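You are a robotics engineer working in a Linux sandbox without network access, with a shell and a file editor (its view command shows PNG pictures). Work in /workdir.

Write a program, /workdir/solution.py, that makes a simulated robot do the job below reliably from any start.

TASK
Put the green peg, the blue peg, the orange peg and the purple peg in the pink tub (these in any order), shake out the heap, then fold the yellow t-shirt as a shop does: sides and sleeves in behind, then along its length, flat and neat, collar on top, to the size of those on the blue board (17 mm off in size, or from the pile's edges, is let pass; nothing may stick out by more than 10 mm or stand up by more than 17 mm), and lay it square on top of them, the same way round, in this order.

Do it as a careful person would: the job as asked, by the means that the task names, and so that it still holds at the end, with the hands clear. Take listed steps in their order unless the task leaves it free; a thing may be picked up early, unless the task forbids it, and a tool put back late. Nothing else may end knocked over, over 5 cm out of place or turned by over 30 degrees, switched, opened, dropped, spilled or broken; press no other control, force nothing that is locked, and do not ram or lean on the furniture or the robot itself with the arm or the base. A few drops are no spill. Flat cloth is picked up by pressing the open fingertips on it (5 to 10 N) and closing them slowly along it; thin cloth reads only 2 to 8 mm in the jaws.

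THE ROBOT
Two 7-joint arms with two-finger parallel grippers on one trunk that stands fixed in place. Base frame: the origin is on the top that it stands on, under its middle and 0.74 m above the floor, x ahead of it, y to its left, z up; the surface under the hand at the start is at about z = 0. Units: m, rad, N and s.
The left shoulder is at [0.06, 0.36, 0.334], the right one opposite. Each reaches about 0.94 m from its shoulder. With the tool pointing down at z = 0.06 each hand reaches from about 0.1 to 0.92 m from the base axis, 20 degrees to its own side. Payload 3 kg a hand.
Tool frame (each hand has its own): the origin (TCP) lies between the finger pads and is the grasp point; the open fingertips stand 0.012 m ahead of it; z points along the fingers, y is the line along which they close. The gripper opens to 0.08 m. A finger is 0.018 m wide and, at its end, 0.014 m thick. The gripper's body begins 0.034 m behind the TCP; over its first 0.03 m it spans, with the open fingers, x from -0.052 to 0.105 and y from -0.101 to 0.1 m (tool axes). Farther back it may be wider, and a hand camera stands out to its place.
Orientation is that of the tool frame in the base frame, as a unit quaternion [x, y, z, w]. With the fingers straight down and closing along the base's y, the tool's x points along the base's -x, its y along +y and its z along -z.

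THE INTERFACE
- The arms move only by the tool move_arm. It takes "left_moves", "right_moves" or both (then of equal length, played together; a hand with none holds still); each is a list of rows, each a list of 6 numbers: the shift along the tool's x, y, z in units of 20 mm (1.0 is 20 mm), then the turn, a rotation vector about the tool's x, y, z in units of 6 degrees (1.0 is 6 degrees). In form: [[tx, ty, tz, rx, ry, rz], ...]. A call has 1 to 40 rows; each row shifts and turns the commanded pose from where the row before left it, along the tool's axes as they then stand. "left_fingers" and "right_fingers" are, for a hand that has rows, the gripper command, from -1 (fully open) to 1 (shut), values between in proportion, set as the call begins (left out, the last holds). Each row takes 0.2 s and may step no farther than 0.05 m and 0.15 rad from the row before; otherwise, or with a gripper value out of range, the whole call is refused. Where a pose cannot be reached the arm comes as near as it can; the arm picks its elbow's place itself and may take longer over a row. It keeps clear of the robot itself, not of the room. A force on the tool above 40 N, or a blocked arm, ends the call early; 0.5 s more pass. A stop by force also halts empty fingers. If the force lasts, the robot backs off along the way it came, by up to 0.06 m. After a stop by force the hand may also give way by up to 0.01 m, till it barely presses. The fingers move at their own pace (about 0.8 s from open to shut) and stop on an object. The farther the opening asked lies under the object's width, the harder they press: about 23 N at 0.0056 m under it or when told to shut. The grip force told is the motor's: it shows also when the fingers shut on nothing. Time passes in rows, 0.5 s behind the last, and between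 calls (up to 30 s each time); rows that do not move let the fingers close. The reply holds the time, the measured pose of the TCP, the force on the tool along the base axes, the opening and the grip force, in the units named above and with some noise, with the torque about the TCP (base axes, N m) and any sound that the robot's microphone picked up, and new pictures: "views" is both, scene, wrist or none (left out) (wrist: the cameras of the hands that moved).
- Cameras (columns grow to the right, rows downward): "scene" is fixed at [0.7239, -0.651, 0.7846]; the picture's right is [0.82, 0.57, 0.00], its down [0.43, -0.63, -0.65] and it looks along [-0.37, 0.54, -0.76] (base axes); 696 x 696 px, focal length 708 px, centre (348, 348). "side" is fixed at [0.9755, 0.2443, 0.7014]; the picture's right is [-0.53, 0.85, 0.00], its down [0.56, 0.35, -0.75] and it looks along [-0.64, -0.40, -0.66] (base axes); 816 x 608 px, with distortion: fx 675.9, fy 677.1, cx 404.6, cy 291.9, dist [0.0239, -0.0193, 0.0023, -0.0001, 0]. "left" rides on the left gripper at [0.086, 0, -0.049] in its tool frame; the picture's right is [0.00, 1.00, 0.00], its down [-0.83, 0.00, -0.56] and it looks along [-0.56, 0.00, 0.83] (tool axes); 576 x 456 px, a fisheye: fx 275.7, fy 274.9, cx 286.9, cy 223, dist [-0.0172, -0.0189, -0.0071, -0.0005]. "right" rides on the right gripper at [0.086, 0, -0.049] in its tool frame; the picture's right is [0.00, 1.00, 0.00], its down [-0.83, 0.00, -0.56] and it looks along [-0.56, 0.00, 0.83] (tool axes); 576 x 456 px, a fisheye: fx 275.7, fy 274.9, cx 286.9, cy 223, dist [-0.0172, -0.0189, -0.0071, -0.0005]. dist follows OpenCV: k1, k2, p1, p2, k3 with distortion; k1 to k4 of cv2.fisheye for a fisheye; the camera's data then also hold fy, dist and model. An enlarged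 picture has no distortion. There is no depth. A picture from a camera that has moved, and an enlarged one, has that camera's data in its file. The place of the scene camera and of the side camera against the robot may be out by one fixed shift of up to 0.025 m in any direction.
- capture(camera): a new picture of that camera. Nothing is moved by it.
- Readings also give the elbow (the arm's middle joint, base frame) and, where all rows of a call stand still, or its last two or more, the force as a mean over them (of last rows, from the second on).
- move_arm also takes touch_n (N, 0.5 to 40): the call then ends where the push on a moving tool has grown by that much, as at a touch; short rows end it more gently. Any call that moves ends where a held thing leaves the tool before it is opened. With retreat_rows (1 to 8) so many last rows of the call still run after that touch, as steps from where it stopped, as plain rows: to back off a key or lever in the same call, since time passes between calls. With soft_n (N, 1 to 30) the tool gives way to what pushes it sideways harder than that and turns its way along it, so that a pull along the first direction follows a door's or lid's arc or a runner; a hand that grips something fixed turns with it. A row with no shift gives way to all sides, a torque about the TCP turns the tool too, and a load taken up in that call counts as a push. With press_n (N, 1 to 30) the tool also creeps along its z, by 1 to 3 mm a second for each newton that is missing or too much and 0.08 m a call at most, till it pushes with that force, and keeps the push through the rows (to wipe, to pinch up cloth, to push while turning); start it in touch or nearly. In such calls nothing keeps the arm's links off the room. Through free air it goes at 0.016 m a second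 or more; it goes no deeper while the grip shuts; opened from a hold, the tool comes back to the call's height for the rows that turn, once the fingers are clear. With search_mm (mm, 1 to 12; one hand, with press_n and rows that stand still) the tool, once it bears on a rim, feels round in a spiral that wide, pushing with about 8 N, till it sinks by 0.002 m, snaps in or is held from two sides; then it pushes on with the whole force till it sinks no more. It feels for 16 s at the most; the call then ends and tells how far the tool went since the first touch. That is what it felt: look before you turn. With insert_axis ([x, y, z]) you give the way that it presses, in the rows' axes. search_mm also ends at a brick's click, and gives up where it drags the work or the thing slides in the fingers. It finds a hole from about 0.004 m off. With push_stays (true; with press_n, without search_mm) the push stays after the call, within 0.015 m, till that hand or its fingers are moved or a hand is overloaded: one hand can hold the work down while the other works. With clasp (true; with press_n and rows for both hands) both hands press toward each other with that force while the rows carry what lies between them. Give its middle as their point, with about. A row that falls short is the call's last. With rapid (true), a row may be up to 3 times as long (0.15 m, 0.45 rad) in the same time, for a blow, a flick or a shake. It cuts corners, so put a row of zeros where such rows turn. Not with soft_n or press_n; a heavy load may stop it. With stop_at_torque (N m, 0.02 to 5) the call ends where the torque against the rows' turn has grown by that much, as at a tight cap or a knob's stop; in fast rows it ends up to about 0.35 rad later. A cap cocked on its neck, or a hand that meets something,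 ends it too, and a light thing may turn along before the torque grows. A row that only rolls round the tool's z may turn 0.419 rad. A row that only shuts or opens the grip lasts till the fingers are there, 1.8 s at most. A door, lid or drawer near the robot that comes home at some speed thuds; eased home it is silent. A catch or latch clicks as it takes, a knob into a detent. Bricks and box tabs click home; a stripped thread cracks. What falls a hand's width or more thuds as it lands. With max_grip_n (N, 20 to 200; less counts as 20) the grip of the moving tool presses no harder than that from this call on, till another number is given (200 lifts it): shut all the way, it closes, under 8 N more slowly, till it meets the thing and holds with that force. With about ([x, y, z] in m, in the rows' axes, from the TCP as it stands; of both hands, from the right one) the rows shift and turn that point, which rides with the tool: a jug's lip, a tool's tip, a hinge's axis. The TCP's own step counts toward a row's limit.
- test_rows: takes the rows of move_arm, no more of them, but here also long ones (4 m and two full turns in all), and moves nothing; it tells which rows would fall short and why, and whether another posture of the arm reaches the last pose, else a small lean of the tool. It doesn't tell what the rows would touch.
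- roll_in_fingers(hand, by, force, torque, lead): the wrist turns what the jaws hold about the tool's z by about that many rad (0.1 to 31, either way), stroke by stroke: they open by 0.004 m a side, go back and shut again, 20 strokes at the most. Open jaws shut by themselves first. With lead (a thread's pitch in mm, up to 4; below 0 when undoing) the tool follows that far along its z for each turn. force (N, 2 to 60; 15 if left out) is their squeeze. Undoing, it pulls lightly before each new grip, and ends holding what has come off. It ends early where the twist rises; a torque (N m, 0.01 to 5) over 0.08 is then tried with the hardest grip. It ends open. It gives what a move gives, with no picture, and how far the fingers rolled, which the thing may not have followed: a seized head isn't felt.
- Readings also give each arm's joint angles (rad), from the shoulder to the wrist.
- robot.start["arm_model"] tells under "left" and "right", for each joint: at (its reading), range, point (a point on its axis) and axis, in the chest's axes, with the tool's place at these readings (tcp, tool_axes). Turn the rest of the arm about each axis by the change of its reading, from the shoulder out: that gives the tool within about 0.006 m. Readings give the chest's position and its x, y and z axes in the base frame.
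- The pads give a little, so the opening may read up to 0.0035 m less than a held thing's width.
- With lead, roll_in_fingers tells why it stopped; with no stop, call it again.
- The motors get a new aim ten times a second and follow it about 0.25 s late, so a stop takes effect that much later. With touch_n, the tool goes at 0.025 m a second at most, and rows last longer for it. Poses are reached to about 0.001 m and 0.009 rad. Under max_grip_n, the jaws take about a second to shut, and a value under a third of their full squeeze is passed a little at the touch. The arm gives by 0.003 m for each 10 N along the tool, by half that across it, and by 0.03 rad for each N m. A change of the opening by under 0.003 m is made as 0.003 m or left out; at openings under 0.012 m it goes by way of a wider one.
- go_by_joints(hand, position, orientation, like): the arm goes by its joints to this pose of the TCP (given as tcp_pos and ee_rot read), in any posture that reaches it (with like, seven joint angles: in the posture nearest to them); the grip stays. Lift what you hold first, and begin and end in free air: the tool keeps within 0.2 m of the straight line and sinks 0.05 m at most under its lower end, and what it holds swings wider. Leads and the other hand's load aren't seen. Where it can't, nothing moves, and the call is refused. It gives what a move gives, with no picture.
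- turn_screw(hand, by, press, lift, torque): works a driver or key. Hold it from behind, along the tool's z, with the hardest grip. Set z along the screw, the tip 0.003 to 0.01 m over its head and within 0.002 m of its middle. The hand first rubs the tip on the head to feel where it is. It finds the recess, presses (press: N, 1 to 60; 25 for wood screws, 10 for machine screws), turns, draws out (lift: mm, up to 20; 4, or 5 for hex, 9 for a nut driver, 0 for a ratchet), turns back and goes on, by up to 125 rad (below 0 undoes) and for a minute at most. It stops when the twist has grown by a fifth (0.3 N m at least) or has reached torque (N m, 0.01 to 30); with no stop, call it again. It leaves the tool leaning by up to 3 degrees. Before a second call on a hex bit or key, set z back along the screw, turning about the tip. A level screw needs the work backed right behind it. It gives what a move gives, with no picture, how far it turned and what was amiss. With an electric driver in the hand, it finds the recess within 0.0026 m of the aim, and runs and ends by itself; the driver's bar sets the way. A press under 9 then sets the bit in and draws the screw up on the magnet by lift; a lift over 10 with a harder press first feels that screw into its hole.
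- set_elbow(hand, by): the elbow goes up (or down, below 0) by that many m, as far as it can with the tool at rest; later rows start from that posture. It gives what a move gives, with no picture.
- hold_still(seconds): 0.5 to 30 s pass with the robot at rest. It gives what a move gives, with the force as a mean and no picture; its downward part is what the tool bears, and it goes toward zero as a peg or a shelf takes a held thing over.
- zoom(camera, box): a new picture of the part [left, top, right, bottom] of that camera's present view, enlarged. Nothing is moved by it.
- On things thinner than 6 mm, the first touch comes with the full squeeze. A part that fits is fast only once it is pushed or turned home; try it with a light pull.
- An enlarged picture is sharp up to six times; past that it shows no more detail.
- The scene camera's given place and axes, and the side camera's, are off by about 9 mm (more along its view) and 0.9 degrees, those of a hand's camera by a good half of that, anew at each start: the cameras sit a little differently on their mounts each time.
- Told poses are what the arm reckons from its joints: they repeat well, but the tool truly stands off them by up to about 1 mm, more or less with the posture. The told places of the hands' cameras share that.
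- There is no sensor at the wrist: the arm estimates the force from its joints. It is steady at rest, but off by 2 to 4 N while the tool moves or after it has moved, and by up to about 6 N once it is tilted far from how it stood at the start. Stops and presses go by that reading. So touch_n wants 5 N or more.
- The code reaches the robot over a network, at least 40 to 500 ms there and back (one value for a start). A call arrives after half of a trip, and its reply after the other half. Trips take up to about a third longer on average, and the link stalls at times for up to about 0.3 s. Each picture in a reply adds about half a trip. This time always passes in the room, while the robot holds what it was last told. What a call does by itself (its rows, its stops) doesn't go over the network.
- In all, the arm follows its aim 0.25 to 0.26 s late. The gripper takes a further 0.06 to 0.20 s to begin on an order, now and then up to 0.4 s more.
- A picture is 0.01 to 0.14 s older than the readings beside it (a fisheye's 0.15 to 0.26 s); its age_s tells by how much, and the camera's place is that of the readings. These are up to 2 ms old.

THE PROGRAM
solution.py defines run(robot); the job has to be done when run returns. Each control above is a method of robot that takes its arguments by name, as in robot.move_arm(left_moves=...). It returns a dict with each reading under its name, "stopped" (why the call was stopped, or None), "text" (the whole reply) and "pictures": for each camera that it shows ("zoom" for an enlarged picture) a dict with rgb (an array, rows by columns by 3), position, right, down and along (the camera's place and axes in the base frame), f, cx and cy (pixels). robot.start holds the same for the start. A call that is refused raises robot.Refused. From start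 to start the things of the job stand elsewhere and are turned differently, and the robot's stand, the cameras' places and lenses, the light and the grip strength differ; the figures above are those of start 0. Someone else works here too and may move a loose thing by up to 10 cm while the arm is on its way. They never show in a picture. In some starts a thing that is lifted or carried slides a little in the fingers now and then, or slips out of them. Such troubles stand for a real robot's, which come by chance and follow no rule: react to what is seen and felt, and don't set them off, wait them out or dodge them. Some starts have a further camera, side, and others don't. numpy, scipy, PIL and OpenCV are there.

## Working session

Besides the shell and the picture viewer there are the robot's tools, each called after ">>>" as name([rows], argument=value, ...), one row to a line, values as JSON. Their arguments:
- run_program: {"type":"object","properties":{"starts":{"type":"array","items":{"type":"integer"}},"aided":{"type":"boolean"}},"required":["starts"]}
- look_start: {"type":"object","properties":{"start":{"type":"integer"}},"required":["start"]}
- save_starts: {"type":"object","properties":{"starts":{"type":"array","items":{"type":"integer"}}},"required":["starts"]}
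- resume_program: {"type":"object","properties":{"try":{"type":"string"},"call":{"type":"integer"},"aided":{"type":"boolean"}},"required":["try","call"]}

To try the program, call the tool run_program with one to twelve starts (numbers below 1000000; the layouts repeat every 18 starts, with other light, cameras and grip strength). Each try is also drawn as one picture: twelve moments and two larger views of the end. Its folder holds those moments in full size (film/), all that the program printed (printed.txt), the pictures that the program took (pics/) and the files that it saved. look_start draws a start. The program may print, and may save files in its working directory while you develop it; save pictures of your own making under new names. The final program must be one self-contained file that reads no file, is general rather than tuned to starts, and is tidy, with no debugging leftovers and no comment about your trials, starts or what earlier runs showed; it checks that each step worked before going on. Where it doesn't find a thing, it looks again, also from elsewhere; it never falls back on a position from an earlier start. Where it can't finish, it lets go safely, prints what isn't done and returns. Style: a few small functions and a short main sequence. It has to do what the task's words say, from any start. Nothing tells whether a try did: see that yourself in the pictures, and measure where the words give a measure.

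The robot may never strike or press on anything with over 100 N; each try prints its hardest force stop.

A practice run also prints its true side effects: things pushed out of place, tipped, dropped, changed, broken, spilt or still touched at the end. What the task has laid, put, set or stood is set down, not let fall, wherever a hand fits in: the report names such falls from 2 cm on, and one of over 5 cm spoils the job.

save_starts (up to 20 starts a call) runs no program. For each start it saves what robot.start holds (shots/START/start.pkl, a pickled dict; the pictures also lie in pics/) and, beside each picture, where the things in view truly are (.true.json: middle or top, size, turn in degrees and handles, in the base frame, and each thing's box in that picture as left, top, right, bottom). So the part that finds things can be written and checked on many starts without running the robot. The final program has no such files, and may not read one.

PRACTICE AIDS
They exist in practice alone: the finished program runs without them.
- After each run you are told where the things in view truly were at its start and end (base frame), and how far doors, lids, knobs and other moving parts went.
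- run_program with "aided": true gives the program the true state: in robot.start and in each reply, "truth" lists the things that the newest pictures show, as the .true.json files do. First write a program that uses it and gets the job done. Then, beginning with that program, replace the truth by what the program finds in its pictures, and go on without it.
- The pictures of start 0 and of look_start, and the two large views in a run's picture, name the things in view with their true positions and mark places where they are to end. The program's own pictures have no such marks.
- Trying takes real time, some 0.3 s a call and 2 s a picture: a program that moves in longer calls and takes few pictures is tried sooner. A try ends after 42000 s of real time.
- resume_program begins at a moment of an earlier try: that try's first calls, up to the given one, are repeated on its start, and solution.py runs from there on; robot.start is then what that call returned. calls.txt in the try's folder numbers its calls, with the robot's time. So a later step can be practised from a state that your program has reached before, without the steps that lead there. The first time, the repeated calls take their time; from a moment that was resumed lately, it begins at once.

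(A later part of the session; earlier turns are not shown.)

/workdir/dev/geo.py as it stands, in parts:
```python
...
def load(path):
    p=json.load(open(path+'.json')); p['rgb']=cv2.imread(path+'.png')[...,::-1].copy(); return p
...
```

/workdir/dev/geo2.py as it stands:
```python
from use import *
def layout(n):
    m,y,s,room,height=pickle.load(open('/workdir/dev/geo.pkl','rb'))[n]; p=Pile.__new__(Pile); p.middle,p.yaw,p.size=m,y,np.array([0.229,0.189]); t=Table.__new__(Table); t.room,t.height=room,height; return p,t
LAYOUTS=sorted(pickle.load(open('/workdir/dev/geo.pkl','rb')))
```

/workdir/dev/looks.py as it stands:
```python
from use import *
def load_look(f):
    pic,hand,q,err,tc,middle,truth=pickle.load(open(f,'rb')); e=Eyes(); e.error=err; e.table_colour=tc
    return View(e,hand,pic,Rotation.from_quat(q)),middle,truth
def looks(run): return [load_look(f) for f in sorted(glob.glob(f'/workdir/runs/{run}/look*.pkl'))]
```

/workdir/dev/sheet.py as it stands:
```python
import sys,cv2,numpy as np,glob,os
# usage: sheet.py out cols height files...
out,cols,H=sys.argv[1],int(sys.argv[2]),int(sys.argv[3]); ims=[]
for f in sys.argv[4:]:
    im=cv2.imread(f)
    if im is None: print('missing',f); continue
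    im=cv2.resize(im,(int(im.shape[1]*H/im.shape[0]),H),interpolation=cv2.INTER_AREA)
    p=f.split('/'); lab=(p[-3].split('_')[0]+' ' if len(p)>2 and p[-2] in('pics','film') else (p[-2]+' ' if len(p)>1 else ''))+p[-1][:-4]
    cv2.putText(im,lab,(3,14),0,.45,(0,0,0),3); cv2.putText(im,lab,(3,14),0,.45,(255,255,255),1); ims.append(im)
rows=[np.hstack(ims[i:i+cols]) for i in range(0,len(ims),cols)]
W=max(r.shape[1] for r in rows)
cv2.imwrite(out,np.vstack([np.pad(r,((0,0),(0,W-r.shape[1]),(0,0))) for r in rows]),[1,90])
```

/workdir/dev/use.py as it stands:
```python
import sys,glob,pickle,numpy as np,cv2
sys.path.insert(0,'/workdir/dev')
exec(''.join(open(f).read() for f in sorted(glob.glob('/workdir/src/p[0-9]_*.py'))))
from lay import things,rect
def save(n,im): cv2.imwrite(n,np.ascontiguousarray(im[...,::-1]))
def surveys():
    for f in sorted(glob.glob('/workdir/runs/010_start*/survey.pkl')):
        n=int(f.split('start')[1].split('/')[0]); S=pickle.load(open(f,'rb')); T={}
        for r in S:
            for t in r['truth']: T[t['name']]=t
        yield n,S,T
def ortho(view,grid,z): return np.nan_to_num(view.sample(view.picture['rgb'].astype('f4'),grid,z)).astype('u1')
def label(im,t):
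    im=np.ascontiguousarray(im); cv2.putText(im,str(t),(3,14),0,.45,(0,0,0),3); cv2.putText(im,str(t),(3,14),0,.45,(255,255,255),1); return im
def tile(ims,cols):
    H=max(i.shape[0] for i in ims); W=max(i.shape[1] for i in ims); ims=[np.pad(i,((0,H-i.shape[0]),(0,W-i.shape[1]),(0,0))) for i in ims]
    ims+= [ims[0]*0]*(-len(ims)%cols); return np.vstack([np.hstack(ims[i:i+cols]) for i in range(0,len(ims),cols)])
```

```bash
cd /workdir; grep -n "push_pile\|PILE" runs/028_start293/log.txt | cut -c1-260; cat runs/028_start293/printed.txt; python3 dev/sheet.py dev/v/a.jpg 2 700 runs/028_start293/film/10_345s.png runs/028_start293/film/11_396s.png; ls runs/028_start293/pics | tail -20
```

```text
43:   PILE [0.5397 0.5654] [0.23  0.206] -18.4 TRUE None
47:   PILE [0.5411 0.5658] [0.228 0.186] -17.7 TRUE None
134:   PILE [0.5414 0.5667] [0.228 0.188] -17.8 TRUE None
135:97 move_arm push_pile/go/travel/play t=299.6 real=2737  | l17 [0.5851, 0.7025, 0.1298] [72, 40, 0] F[-0.1, 0.1, -1.6] g0.08 0.0 el[-0.7, 0.9, 0.0, 1.3, 0.4, 1.6, 0.5] | r17 [0.3799, -0.5799, 0.3197] [15, 0, 0] F[1.9, -3.8, -0.1] g0.08 0.0 el[-0.2, -0.5, -0
136:98 move_arm stack/push_pile/follow/play t=301.1 real=2741  | l3 [0.5844, 0.7019, 0.0304] [73, 40, 0] F[1.0, -0.1, -0.1] g0.08 0.0 el[-0.7, 1.0, 0.0, 1.2, 0.3, 1.5, 0.4]
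137:99 move_arm fold_shirt/stack/push_pile/play t=306.7 real=2762  | l24 [0.5455, 0.5829, 0.0787] [72, 40, 0] F[-0.4, -0.1, -1.6] g0.08 0.2 el[-0.6, 0.6, 0.1, 1.8, 0.4, 1.3, 0.5]
139:101 zoom push_pile/see_pile/look_saved/look t=None real=2783 
141:   PILE [0.5032 0.4466] [0.228 0.188] -18.4 TRUE None
172:   PILE [0.5002 0.4423] [0.252 0.222] -18.4 TRUE None
173:122 move_arm push_pile/go/travel/play t=389.9 real=4000  | l21 [0.4487, 0.2923, 0.1309] [-109, 40, 0] F[-1.4, 1.6, 0.8] g0.0798 0.1 el[-0.1, 0.1, 0.5, 2.6, -1.1, 0.8, -0.6] | r21 [0.3794, -0.5797, 0.3202] [15, 0, 0] F[1.1, -1.9, -0.4] g0.0797 0.0 el[0.1, -
174:123 move_arm put_pile_back/push_pile/follow/play t=391.3 real=4006  | l3 [0.4503, 0.292, 0.0295] [-108, 40, 0] F[-0.5, 1.1, 1.0] g0.0798 0.1 el[-0.1, 0.4, 0.5, 2.5, -1.4, 0.9, -0.3]
175:124 move_arm put_pile_back/push_pile/play t=394.1 real=4031 stopped in row 10 (left hand): the force on the tool passed its limit at 40 N (the readings are from after the stop); the commanded pose is now the measured one | l24 [0.4711, 0.355, 0.0192] [-108
Not done: the table isn't left in order: a move was stopped: stopped in row 10 (left hand): the force on the tool passed its limit at 40 N (the readings are from after the stop); the commanded pose is now the measured one.
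calls 125 real 4053
140_scene.json
140_scene.png
141_left.json
141_left.png
141_right.json
141_right.png
141_scene.json
141_scene.png
148_left.json
148_left.png
148_right.json
148_right.png
149_zoom.json
149_zoom.png
151_left.json
151_left.png
151_right.json
151_right.png
152_zoom.json
152_zoom.png
```

View /workdir/runs/028_start293/film.png

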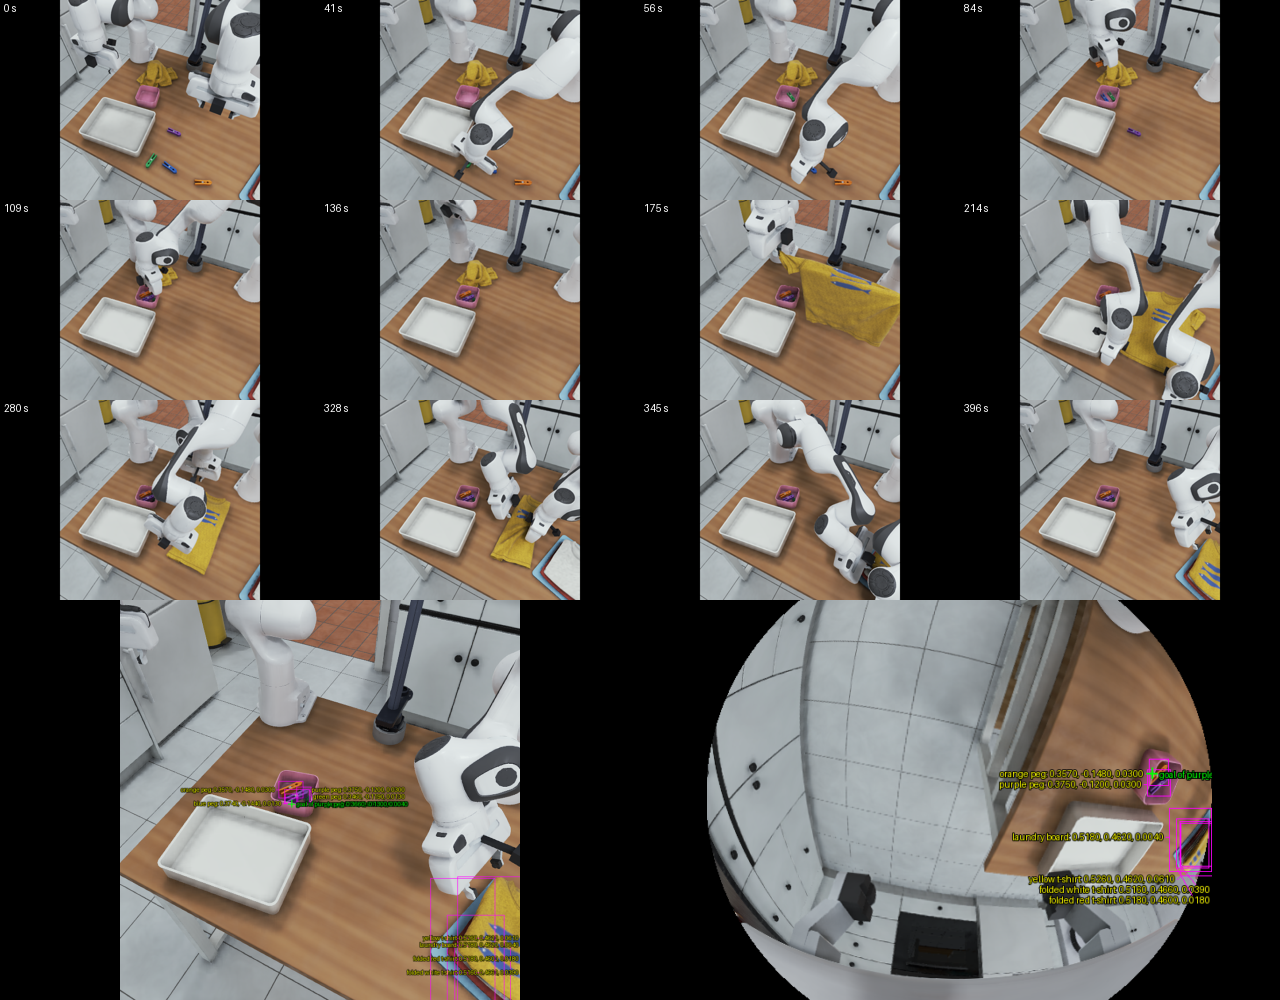

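```bash
cd /workdir/dev; cat t_fin.py; python3 t_fin.py 3 028_start289 028_start293 028_start299 028_start300 028_start302 028_start303; python3 - <<'E'
import json,glob
for f in sorted(glob.glob('/workdir/shots/5/pics/*.true.json'))[:1]:
    d=json.load(open(f)); 
    for t in (d if isinstance(d,list) else d.get('things',d)): print(t)
E
```

```text
from looks import *
import re
# t_fin.py cols run...  ortho of the faults look in the frame of the pile as last measured before the stack
def final_look(run):
    txt=open(f'/workdir/runs/{run}/log.txt').read(); call=int(re.findall(r'\n(\d+) zoom faults',txt)[-1]); pre=txt[:txt.rindex('zoom faults')]
    m=re.findall(r'PILE \[(.*?)\] \[(.*?)\] (\S+)',pre)[-1]; f=[f for f in sorted(glob.glob(f'/workdir/runs/{run}/look*.pkl')) if int(f[-7:-4])>=call][0]
    return load_look(f)[0],np.array(m[0].split(),float),float(m[2])
if __name__=='__main__':
    ims=[]
    for run in sys.argv[2:]:
        v,c,y=final_look(run); g=grid_about(c,0.16,y,0.16/220); im=np.ascontiguousarray(ortho(v,g,0.066)[::-1,::-1]); s=220/0.16
        cv2.rectangle(im,(int(220-.0945*s),int(220-.1145*s)),(int(220+.0945*s),int(220+.1145*s)),(255,0,0),1)
        o=Outline(v,c,y,0.066); a,b=o.along-o.axes[0]@c,o.across-o.axes[1]@c
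        print(run,'u %.3f %.3f'%(a.min(),a.max()),'v',[(np.array([b[abs(a-u)<0.004].min(),b[abs(a-u)<0.004].max()])*1000).round().astype(int).tolist() for u in (-0.08,-0.05,0,0.05,0.09)])
        ims.append(label(im,run[-3:]))
    save('v/a.jpg',tile(ims,int(sys.argv[1])))
028_start289 u -0.112 0.122 v [[-102, 94], [-102, 100], [-104, 96], [-96, 94], [-80, 96]]
028_start293 u -0.116 0.116 v [[-104, 78], [-104, 86], [-96, 92], [-86, 94], [-80, 88]]
028_start299 u -0.114 0.124 v [[-98, 92], [-110, 104], [-114, 110], [-100, 114], [-86, 100]]
028_start300 u -0.126 0.114 v [[-100, 88], [-100, 98], [-98, 96], [-86, 96], [-78, 92]]
028_start302 u -0.104 0.128 v [[-100, 76], [-108, 92], [-108, 100], [-100, 100], [-92, 96]]
028_start303 u -0.118 0.120 v [[-102, 86], [-104, 96], [-98, 100], [-88, 100], [-82, 102]]
{'name': 'green peg', 'centre': [0.662, 0.051, 0.009], 'size': [0.068, 0.018, 0.017], 'yaw': -7.0, 'tilt': 0, 'foot_top_z': [0.0, 0.017], 'box': [217, 192, 229, 230]}
{'name': 'tub', 'top': [0.366, -0.13, 0.004], 'size': [0.104, 0.104], 'yaw': 103.0}
{'name': 'blue peg', 'centre': [0.653, 0.137, 0.009], 'size': [0.068, 0.018, 0.017], 'yaw': 80.0, 'tilt': 0, 'foot_top_z': [0.0, 0.017], 'box': [251, 197, 292, 215]}
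{'name': 'orange peg', 'centre': [0.647, 0.281, 0.009], 'size': [0.068, 0.018, 0.017], 'yaw': 115.0, 'tilt': 0, 'foot_top_z': [0.0, 0.017], 'box': [338, 192, 378, 216]}
{'name': 'purple peg', 'centre': [0.489, 0.083, 0.009], 'size': [0.068, 0.018, 0.017], 'yaw': 91.0, 'tilt': 0, 'foot_top_z': [0.0, 0.017], 'box': [207, 103, 257, 120]}
{'name': 'yellow t-shirt', 'centre': [0.194, -0.167, 0.032], 'corners': [[0.295, -0.217, 0.004], [0.145, -0.049, 0.009], [0.094, -0.124, 0.002], [0.266, -0.266, 0.003]], 'top_z': 0.111, 'own_corners': [[0.274, -0.162, 0.001], [0.201, -0.17, 0.001], [0.144, -0.068, 0.001], [0.25, -0.244, 0.001]], 'lies_open': 0.21, 'neck': [0.11, -0.145, 0.005], 'box': [27, -43, 153, 73]}
{'name': 'washing basin', 'centre': [0.584, -0.163, 0.03], 'size': [0.29, 0.22, 0.06], 'yaw': 97.0, 'tilt': 0, 'foot_top_z': [0.0, 0.06], 'box': [31, 93, 200, 252]}
{'name': 'pink tub', 'centre': [0.366, -0.13, 0.028], 'size': [0.11, 0.11, 0.055], 'yaw': 103.0, 'tilt': 0, 'foot_top_z': [0.0, 0.055], 'box': [43, -1, 160, 118]}
```

View /workdir/dev/v/a.jpg

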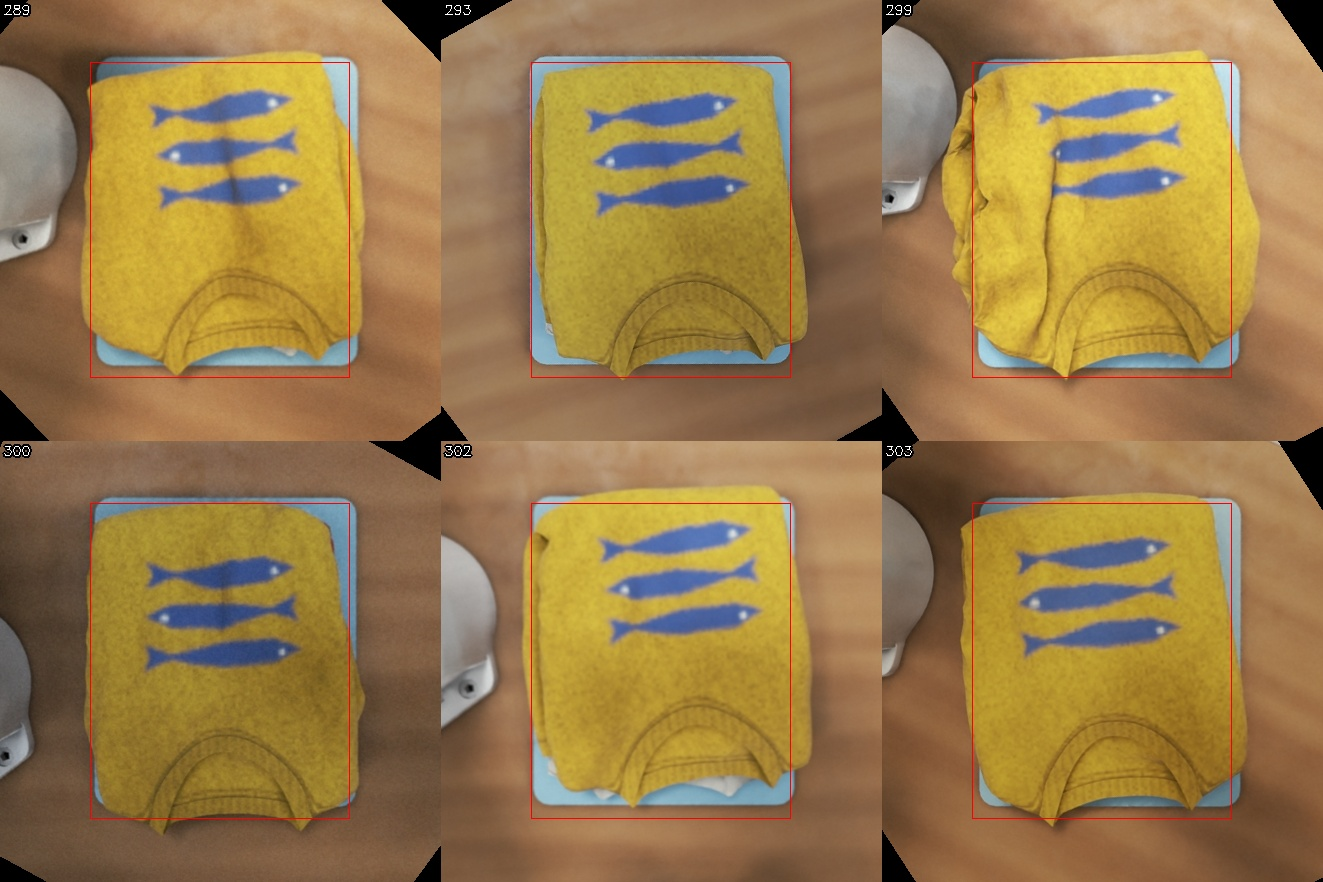

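```bash
cd /workdir/dev; cat t_plan.py; python3 t_plan.py 028_start289 028_start293 028_start299 028_start300 028_start302 028_start303; cat t_d3.py; cat t_d2.py
```

```text
from use import *
from t_d2 import tau,rel
import re
for run in sys.argv[1:]:
    txt=open(f'/workdir/runs/{run}/log.txt').read(); t=txt[txt.rindex('NEXT stack'):]
    m=re.search(r'PLAN (#\d+ lack \S+ cost \S+).*\n\s+left (.*)\n\s+right (.*)',t); L,R=np.array(eval(m[2])),np.array(eval(m[3]))
    p=re.findall(r'PILE \[(.*?)\] \[(.*?)\] (\S+)',t[:m.start()])[-1]; c,y=np.array(p[0].split(),float),float(p[2]); sy=wrap(L[1,3]+90); ax=heading(np.array([y,y+90]))
    print(run,m[1],'base',((SHOULDER['left'][:2]-c)@ax.T).round(3),'yaw',y,re.findall(r"short by [\d.]+ m|every row",t[:m.start()]))
    print('   L p0 %d'%rel(L[1],sy,1)[1],' '.join('%d(%d/%d/%d)'%(tau(q,y,L[1],sy,1),*rel(q,y,1)[:3]) for q in L[9:16]))
    print('   R'+rel(R[4],sy,-1)[3],'%d'%rel(R[4],sy,-1)[1],' '.join('%d(%d/%d/%d)'%(tau(q,y,R[4],sy,-1),*rel(q,y,-1)[:3]) for q in R[9:16]))
    print('   gaps',re.findall(r'stack/(?:nip/shut|follow|lay_down/follow)/play.*',t[:t.index('pat/follow')]).__len__(),[re.findall(r'\| ([lr])\d+ .*? (g[\d.]+ [\d.]+)',l) for l in t.split('\n') if re.search('nip/shut|stack/follow|lay_down',l)])
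028_start289 #4 lack 0.003 cost 89 base [0.055 0.196] yaw 61.3 ['short by 0.003 m', 'short by 0.004 m', 'every row']
   L p0 -42 29(-3/-12/4) 26(-7/-16/-6) 14(-20/-30/-15) -12(0/-55/41) 1(-9/-37/45) 7(-6/-33/37) 15(-3/-26/37)
   Ro 24 50(0/75/-1) 53(0/78/-3) 53(-4/78/-21) 53(-8/78/-21) 54(-13/78/5) 36(-17/59/17) 34(-12/57/26)
   gaps 6 [[('l', 'g0.0063 15.6')], [('l', 'g0.0059 14.9'), ('r', 'g0.0549 0.0')], [('r', 'g0.0059 18.3')], [('l', 'g0.0059 14.4'), ('r', 'g0.0056 18.2')], [('l', 'g0.0056 13.7'), ('r', 'g0.0053 17.7')], [('l', 'g0.0196 0.0'), ('r', 'g0.0203 0.1')]]
028_start293 #1 lack 0.000 cost 12 base [-0.393 -0.222] yaw -18.4 ['every row']
   L p0 -42 32(0/-10/30) 32(0/-10/30) 32(0/-10/30) 25(0/-17/28) 21(1/-21/27) 22(4/-21/28) 19(3/-23/27)
   Ro 24 35(0/60/0) 35(0/60/0) 35(0/60/0) 28(0/53/10) 24(0/48/17) 21(-2/45/22) 25(-6/49/16)
   gaps 6 [[('l', 'g0.0075 14.2')], [('l', 'g0.0074 14.0'), ('r', 'g0.055 0.0')], [('r', 'g0.0078 8.6')], [('l', 'g0.0072 13.6'), ('r', 'g0.0074 7.5')], [('l', 'g0.0072 13.5'), ('r', 'g0.0073 7.0')], [('l', 'g0.0202 0.1'), ('r', 'g0.0203 0.2')]]
028_start299 #1 lack 0.000 cost 45 base [0.093 0.2  ] yaw 69.8 ['every row']
   L p0 -43 33(0/-10/5) 32(0/-10/-9) 24(-1/-19/-22) -17(6/-61/24) -10(9/-55/26) -2(8/-47/27) 2(-1/-40/34)
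   Ro 22 38(0/60/-9) 38(0/60/-13) 49(0/71/-31) 50(-1/73/-36) 43(-11/66/-18) 40(-13/63/-1) 38(-15/60/2)
   gaps 8 [[('l', 'g0.0063 15.0')], [('l', 'g0.006 15.2'), ('r', 'g0.0549 0.0')], [('r', 'g0.0075 5.7')], [('r', 'g0.0075 5.9')], [('r', 'g0.0075 5.9')], [('l', 'g0.006 14.4'), ('r', 'g0.0063 2.5')], [('l', 'g0.0057 13.7'), ('r', 'g0.0039 22.7')], [('l', 'g0.0198 0.0'), ('r', 'g0.0198 0.0')]]
028_start300 #1 lack 0.000 cost 33 base [-0.024  0.233] yaw 41.2 ['every row']
   L p0 -43 28(-6/-13/28) 17(-14/-21/38) 16(-14/-21/46) 16(-2/-26/37) 20(0/-23/30) 22(3/-21/29) 23(3/-20/28)
   Ro 24 36(0/60/0) 36(0/60/0) 36(0/60/0) 32(-1/56/7) 27(-3/51/16) 21(-2/45/23) 21(-2/45/23)
   gaps 6 [[('l', 'g0.0055 28.0')], [('l', 'g0.0054 27.1'), ('r', 'g0.0548 0.0')], [('r', 'g0.0049 27.1')], [('l', 'g0.0053 26.8'), ('r', 'g0.0048 27.5')], [('l', 'g0.0052 26.0'), ('r', 'g0.0048 26.5')], [('l', 'g0.0202 0.1'), ('r', 'g0.0198 0.1')]]
028_start302 #1 lack 0.003 cost 45 base [0.032 0.212] yaw 42.3 ['every row']
   L p0 -43 35(-1/-8/-18) 35(-1/-8/-15) 24(3/-18/-27) 3(-6/-41/-31) 0(7/-43/17) 9(4/-35/31) 17(1/-26/26)
   Ro 24 50(0/74/0) 50(0/74/0) 51(0/75/0) 53(0/78/13) 54(-9/78/13) 35(-10/59/17) 34(-2/58/23)
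   gaps 6 [[('l', 'g0.0059 24.9')], [('l', 'g0.0057 24.7'), ('r', 'g0.0548 0.1')], [('r', 'g0.0055 24.1')], [('l', 'g0.0057 24.1'), ('r', 'g0.0055 23.8')], [('l', 'g0.0055 22.6'), ('r', 'g0.0053 23.7')], [('l', 'g0.0205 0.1'), ('r', 'g0.0202 0.1')]]
028_start303 #1 lack 0.003 cost 33 base [0.071 0.223] yaw 69.6 ['every row']
   L p0 -43 32(0/-10/-30) 32(0/-10/-30) 33(0/-10/-30) 10(-6/-34/-21) 2(-6/-40/3) 6(12/-40/39) 14(4/-30/33)
   Ro 24 36(0/60/0) 36(0/60/0) 36(0/60/0) 34(0/59/12) 54(-8/78/14) 29(-9/52/20) 19(-9/43/14)
   gaps 6 [[('l', 'g0.0063 27.8')], [('l', 'g0.0061 27.1'), ('r', 'g0.0547 0.1')], [('r', 'g0.0054 24.4')], [('l', 'g0.0059 26.4'), ('r', 'g0.0052 24.0')], [('l', 'g0.0056 25.7'), ('r', 'g0.005 23.9')], [('l', 'g0.0196 0.0'), ('r', 'g0.0202 0.1')]]
from t_d2 import *
for n in [int(a) for a in sys.argv[1:] if a.isdigit()]:
    pile,tab=layout(n); strip=strip_of(n,tab)
    if n not in REAL or n==3: strip.points=strip.points+0.018*strip.axes[1]; strip.turn_to(strip.yaw)
    for p in list(stack_plans(tab,strip,pile))[:4]:
        L,R=p.ways['left'],p.ways['right']; I=interpolate(p.ways); M=margins(tab,I); k=np.unravel_index(M.argmin(),M.shape)
        print('%2d'%n,'lack %.3f cost %4.0f'%(p.lack,p.cost),['apart','Lreach','Lbody','Lhead','Rreach','Rbody','Rhead'][k[1]].ljust(6),'%d/%d'%(k[0],len(M)),
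      'L'+rel(L[1],strip.yaw,1)[3],'p0 %d mid %d'%(rel(L[1],strip.yaw,1)[1],rel(L[4],strip.yaw,1)[1]),' '.join('%d(%d/%d/%d)'%(tau(q,pile.yaw,L[1],strip.yaw,1),*rel(q,pile.yaw,1)[:3]) for q in L[9:15]),
      ' R'+rel(R[4],strip.yaw,-1)[3],'%d'%rel(R[4],strip.yaw,-1)[1],' '.join('%d/%d'%(tau(q,pile.yaw,R[4],strip.yaw,-1),rel(q,pile.yaw,-1)[2]) for q in R[[10,12,14]]),flush=True)
from geo2 import *
from t_d import poly,sym
from looks import load_look
import re,time,use,geo2
for a in sys.argv[1:]:
    if '=' in a: K[a.split('=')[0]]=eval(a.split('=')[1])
REAL={0:'022_start234',2:'022_start236',4:'022_start238',9:'022_start243',13:'022_start247',11:'020_start209',3:'020_start219'}
def strip_of(n,tab):
    if n in REAL and n!=3:
        run=REAL[n]; txt=open(f'/workdir/runs/{run}/log.txt').read(); call=int(re.findall(r'\n(\d+) zoom',re.split('NEXT (?:stack|fold_length)',txt)[0])[-1])
        v,m,t=load_look(f'/workdir/runs/{run}/look{call:03d}.pkl'); s=Outline(v,m,45); s.square_up(0.03,0.2); return s
    site=choose_site(tab); return poly(sym([(0,.086),(-.42,.09),(-.446,.055)]),site.hem,site.yaw)
def tau(q,y,q0,y0,side):
    f=lambda q,y:Rotation.from_euler('z',-y,degrees=True)*rotation(q); r=(f(q,y)*f(q0,y0).inv()).as_quat(canonical=True); return -side*np.degrees(2*np.arctan2(r[0],r[3]))
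def rel(q,y,side):
    d=wrap(q[3]-y+90*side); c=1 if abs(d)<90 else -1; return (d if c>0 else wrap(d+180)),-c*q[4],-c*side*q[5],'o' if c>0 else 'i'
if __name__=='__main__':
  for n in [int(a) for a in sys.argv[1:] if a.isdigit()] or LAYOUTS:

    pile,tab=layout(n); strip=strip_of(n,tab); t=time.time(); P=stack_plans(tab,strip,pile); p=([p for p in P if p.lack<0.002] or [min(P,key=lambda p:p.lack)])[0]; L,R=p.ways['left'],p.ways['right']
    I=interpolate(p.ways); M=margins(tab,I); k=np.unravel_index(M.argmin(),M.shape)
    print('%2d'%n,'lack %.3f cost %4.0f t%3.0f'%(p.lack,p.cost,time.time()-t),['apart','Lreach','Lbody','Lhead','Rreach','Rbody','Rhead'][k[1]].ljust(6),'%d/%d'%(k[0],len(M)),
      'L'+rel(L[1],strip.yaw,1)[3],'p0 %d mid %d'%(rel(L[1],strip.yaw,1)[1],rel(L[4],strip.yaw,1)[1]),' '.join('%d(%d/%d/%d)'%(tau(q,pile.yaw,L[1],strip.yaw,1),*rel(q,pile.yaw,1)[:3]) for q in L[9:15]),
      ' R'+rel(R[4],strip.yaw,-1)[3],'%d'%rel(R[4],strip.yaw,-1)[1],' '.join('%d/%d'%(tau(q,pile.yaw,R[4],strip.yaw,-1),rel(q,pile.yaw,-1)[2]) for q in R[[10,12,14]]),flush=True)
```

```bash
cd /workdir/dev; cat geo2.py; cat use.py; cat looks.py; cat ed.py; cat dry.py
```

```text
from use import *
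def layout(n):
    m,y,s,room,height=pickle.load(open('/workdir/dev/geo.pkl','rb'))[n]; p=Pile.__new__(Pile); p.middle,p.yaw,p.size=m,y,np.array([0.229,0.189]); t=Table.__new__(Table); t.room,t.height=room,height; return p,t
LAYOUTS=sorted(pickle.load(open('/workdir/dev/geo.pkl','rb')))
import sys,glob,pickle,numpy as np,cv2
sys.path.insert(0,'/workdir/dev')
exec(''.join(open(f).read() for f in sorted(glob.glob('/workdir/src/p[0-9]_*.py'))))
from lay import things,rect
def save(n,im): cv2.imwrite(n,np.ascontiguousarray(im[...,::-1]))
def surveys():
    for f in sorted(glob.glob('/workdir/runs/010_start*/survey.pkl')):
        n=int(f.split('start')[1].split('/')[0]); S=pickle.load(open(f,'rb')); T={}
        for r in S:
            for t in r['truth']: T[t['name']]=t
        yield n,S,T
def ortho(view,grid,z): return np.nan_to_num(view.sample(view.picture['rgb'].astype('f4'),grid,z)).astype('u1')
def label(im,t):
    im=np.ascontiguousarray(im); cv2.putText(im,str(t),(3,14),0,.45,(0,0,0),3); cv2.putText(im,str(t),(3,14),0,.45,(255,255,255),1); return im
def tile(ims,cols):
    H=max(i.shape[0] for i in ims); W=max(i.shape[1] for i in ims); ims=[np.pad(i,((0,H-i.shape[0]),(0,W-i.shape[1]),(0,0))) for i in ims]
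    ims+= [ims[0]*0]*(-len(ims)%cols); return np.vstack([np.hstack(ims[i:i+cols]) for i in range(0,len(ims),cols)])
from use import *
def load_look(f):
    pic,hand,q,err,tc,middle,truth=pickle.load(open(f,'rb')); e=Eyes(); e.error=err; e.table_colour=tc
    return View(e,hand,pic,Rotation.from_quat(q)),middle,truth
def looks(run): return [load_look(f) for f in sorted(glob.glob(f'/workdir/runs/{run}/look*.pkl'))]
import os; os.chdir('/workdir')
def sub(f,a,b,c=1):
    s=open(f).read(); assert a in s,(f,a); open(f,'w').write(s.replace(a,b,c))
def between(f,a,b,new):
    s=open(f).read(); i=s.index(a); j=s.index(b,i) if b else len(s); open(f,'w').write(s[:i]+new+s[j:])
P1,P2,P3,P4,P5,P6='src/p1_core.py','src/p2_eyes.py','src/p3_things.py','src/p4_work.py','src/p5_pegs.py','src/p6_cloth.py'
def rep(f,a,b):
    s=open(f).read(); assert s.count(a)==1,(a,s.count(a)); open(f,'w').write(s.replace(a,b))
def span(f,a,b,new):
    s=open(f).read(); i=s.index(a); j=s.index(b,i) if b else len(s); open(f,'w').write(s[:i]+new+s[j:])
import use,time,traceback
from use import *
class Robot:
    class Refused(Exception): pass
    def __init__(s,start): s.start=s.r=dict(start); s.n=0; s.t=0
    def move_arm(s,**k):
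        s.n+=1; r=s.r=dict(s.r); r['text']=''; r['stopped']='touch' if 'touch_n' in k else None; m=3 if k.get('rapid') else 1
        L=[len(k[h+'_moves']) for h in HANDS if h+'_moves' in k]; assert len(set(L))==1 and 1<=L[0]<=40,L
        for h in HANDS:
            p,R=np.array(r[h+'_tcp_pos']),Rotation.from_quat(r[h+'_ee_rot']); bad=None
            for i,row in enumerate(k.get(h+'_moves',[])[:(2 if 'touch_n' in k and len(L)==2 else 40)]):
                t,w=np.array(row[:3])*0.02,np.radians(np.array(row[3:])*6)
                assert norm(t)<=0.05*m and norm(w)<=0.15*m,('step',s.n,h,i,t,w)
                p=p+R.apply(t); R=R*Rotation.from_rotvec(w); q=unwound(h,np.r_[p,(R*DOWN.inv()).as_euler('ZYX',degrees=True)])[None]
                mm=[reach_margin(h,q)[0]+0.008,body_margin(q)[0]+0.005,s.work.table.headroom(q)[0]+0.002]
                if min(mm)<0 and (bad is None or min(mm)<bad[0]): bad=(round(min(mm),3),['reach','body','head'][int(np.argmin(mm))],i,q[0].round(2).tolist())
            if bad: print('   !!',s.n,[f.name for f in traceback.extract_stack()][-5:-2],h,bad)
            r[h+'_tcp_pos']=p; r[h+'_ee_rot']=R.as_quat(); r[h+'_elbow']=[0,0,1]
            if h+'_fingers' in k: r[h+'_finger_gap']=max(0.004,0.04*(1-k[h+'_fingers'])); r[h+'_grip_force']=30*(k[h+'_fingers']==1)
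        s.t+=0.2*L[0]+0.8; return r
    def test_rows(s,**k):
        assert all(len(v)<=40 and norm(np.array(v)[:,:3]).sum()*0.02<4 for v in k.values()); return {'text':''}
    def go_by_joints(s,**k): raise s.Refused()
    def zoom(s,**k): return {'pictures':{'zoom':s.r['pictures']['left']}}
def poly(P,origin,yaw):
    P=np.array(P); g=grid_about([0,0],0.5,0); m=np.zeros(g.shape[:2],'u1')
    cv2.fillPoly(m,[((P-g[0,0])/CELL)[:,::-1].round().astype('i4')],1); return origin+g[m>0]@heading(np.array([yaw,yaw+90]))
sym=lambda H:H+[(a,-c) for a,c in H[::-1]]
half=[(0,.156),(-.26,.156),(-.27,.2),(-.33,.2),(-.39,.125),(-.446,.055)]; cut=[(0,.092),(-.42,.092),(-.446,.055)]
only=[int(a) for a in sys.argv[1:] if a.isdigit()]; verbose='v' in sys.argv
for a in sys.argv[1:]:
    if '=' in a: K[a.split('=')[0]]=eval(a.split('=')[1])
plan=Work.approach; look=Work.look; cs=choose_site; PileReal=Pile
for n,S,T in surveys():
    if only and n%18 not in only: continue
    rb=Robot(S[-1]); w=rb.work=Work(rb); V=[w.eyes.view(r,h) for r in S for h in HANDS]; st=dict(k=-1,t=time.time())
    def best_view(middle): g=grid_about(middle,0.15,0,0.01); return min(V,key=lambda v:np.isnan(v.shows(g,0,'table')).mean()*5+norm(v.mount()[0][:2]-middle))
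    def lk(s,middle,*a): look(s,middle,*a); return best_view(middle)
    def site(t): st['site']=cs(t); return st['site']
    def see(work,middle,yaw):
        work.look(middle); k=st['k']=st['k']+1; hem,ax,_=st['site']; st['t']=time.time()
        if k==0: st['heap']=Outline(best_view(middle),middle,yaw); return st['heap']
        s=Outline.__new__(Outline); s.front_up=True; W=st['ways']
        if k==1:
            far=st['heap'].tip(st['heap'].long_axis()+180); L=norm(middle-far)+0.015
            s.points=poly([(L,.02),(L,-.02),(0,-.1),(-L,-.03),(-L,.03),(0,.1)],middle,bearing(middle-far))
        elif k==2: s.points=poly(sym([(0,.154),(-.25,.156),(-.27,.2),(-.3,.2)]),hem-0.05*heading(ax)+0.03*heading(ax+90)*K.get('off',1),ax+11)
        elif k==3: s.points=poly(sym(half),hem,ax)
        elif k==6: s.points=poly(sym([(0,.088),(-.205,.092),(-.229,.055)]),middle+0.115*heading(ax),ax)
        else:
            d=W['left'][-2][:2]-W['left'][1][:2]
            if k==4: st['side']=np.sign(d@heading(ax+90)); st['shift']=d-0.04*unit(d)
            s.points=poly((cut+[(a,-c) for a,c in half[::-1]] if k==4 else sym(cut))*np.array([1,st['side']]),hem+st['shift'],ax)
        s.middle=s.points.mean(0); s.turn_to(yaw); return s
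    def pl(s,plans,opening,*a):
        seen=[]
        def gen():
            for p in plans: seen.append(p); yield p
        W=st['ways']=plan(s,gen(),opening,*a); p=[p for p in seen if p.ways is W][0]; name=sys._getframe(2).f_code.co_name
        if verbose or p.lack>0.002 or 'stack' in (name,sys._getframe(1).f_code.co_name): print('  ',name,'#%d lack %.3f cost %.0f t %.1f'%(len(seen),p.lack,p.cost,time.time()-st['t']),{h[0]:[tuple((q[3:].round().astype(int)).tolist()) for q in (W[h] if verbose else W[h][[1,4,7]] if 'stack' in (name,sys._getframe(1).f_code.co_name) else W[h][1:2])] for h in W})
        return W
    def pl2(s,plans,opening,pl=pl):
        W=pl(s,plans,opening); return W
    Work.look=lk; Work.approach=pl; use.see_shirt=see; use.choose_site=site; use.Pile=lambda views,before=None: before or PileReal(views)
    w.arms.table=Table(V); tub=find_tub(V)
    print(n%18,[(lambda r:(r[0][0],r[1][1,3:].round().tolist(),r[1][4,4:].round().tolist()))(peg_way(w,sightings_of(V,c)[0][1:],tub,i)) for i,c in enumerate(PEGS)] if 'p' in sys.argv else '')
    if 'p' in sys.argv: continue
    K['rounds']=6; use.faults=lambda w:[]
    try: fold_shirt(w,V); pat(w); put_pile_back(w)
    except Trouble as e: print('   TROUBLE',e)
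    try: w.go({})
    except Trouble as e: print('   END',e)
    print('   calls',rb.n,'time %.0f'%rb.t)
```

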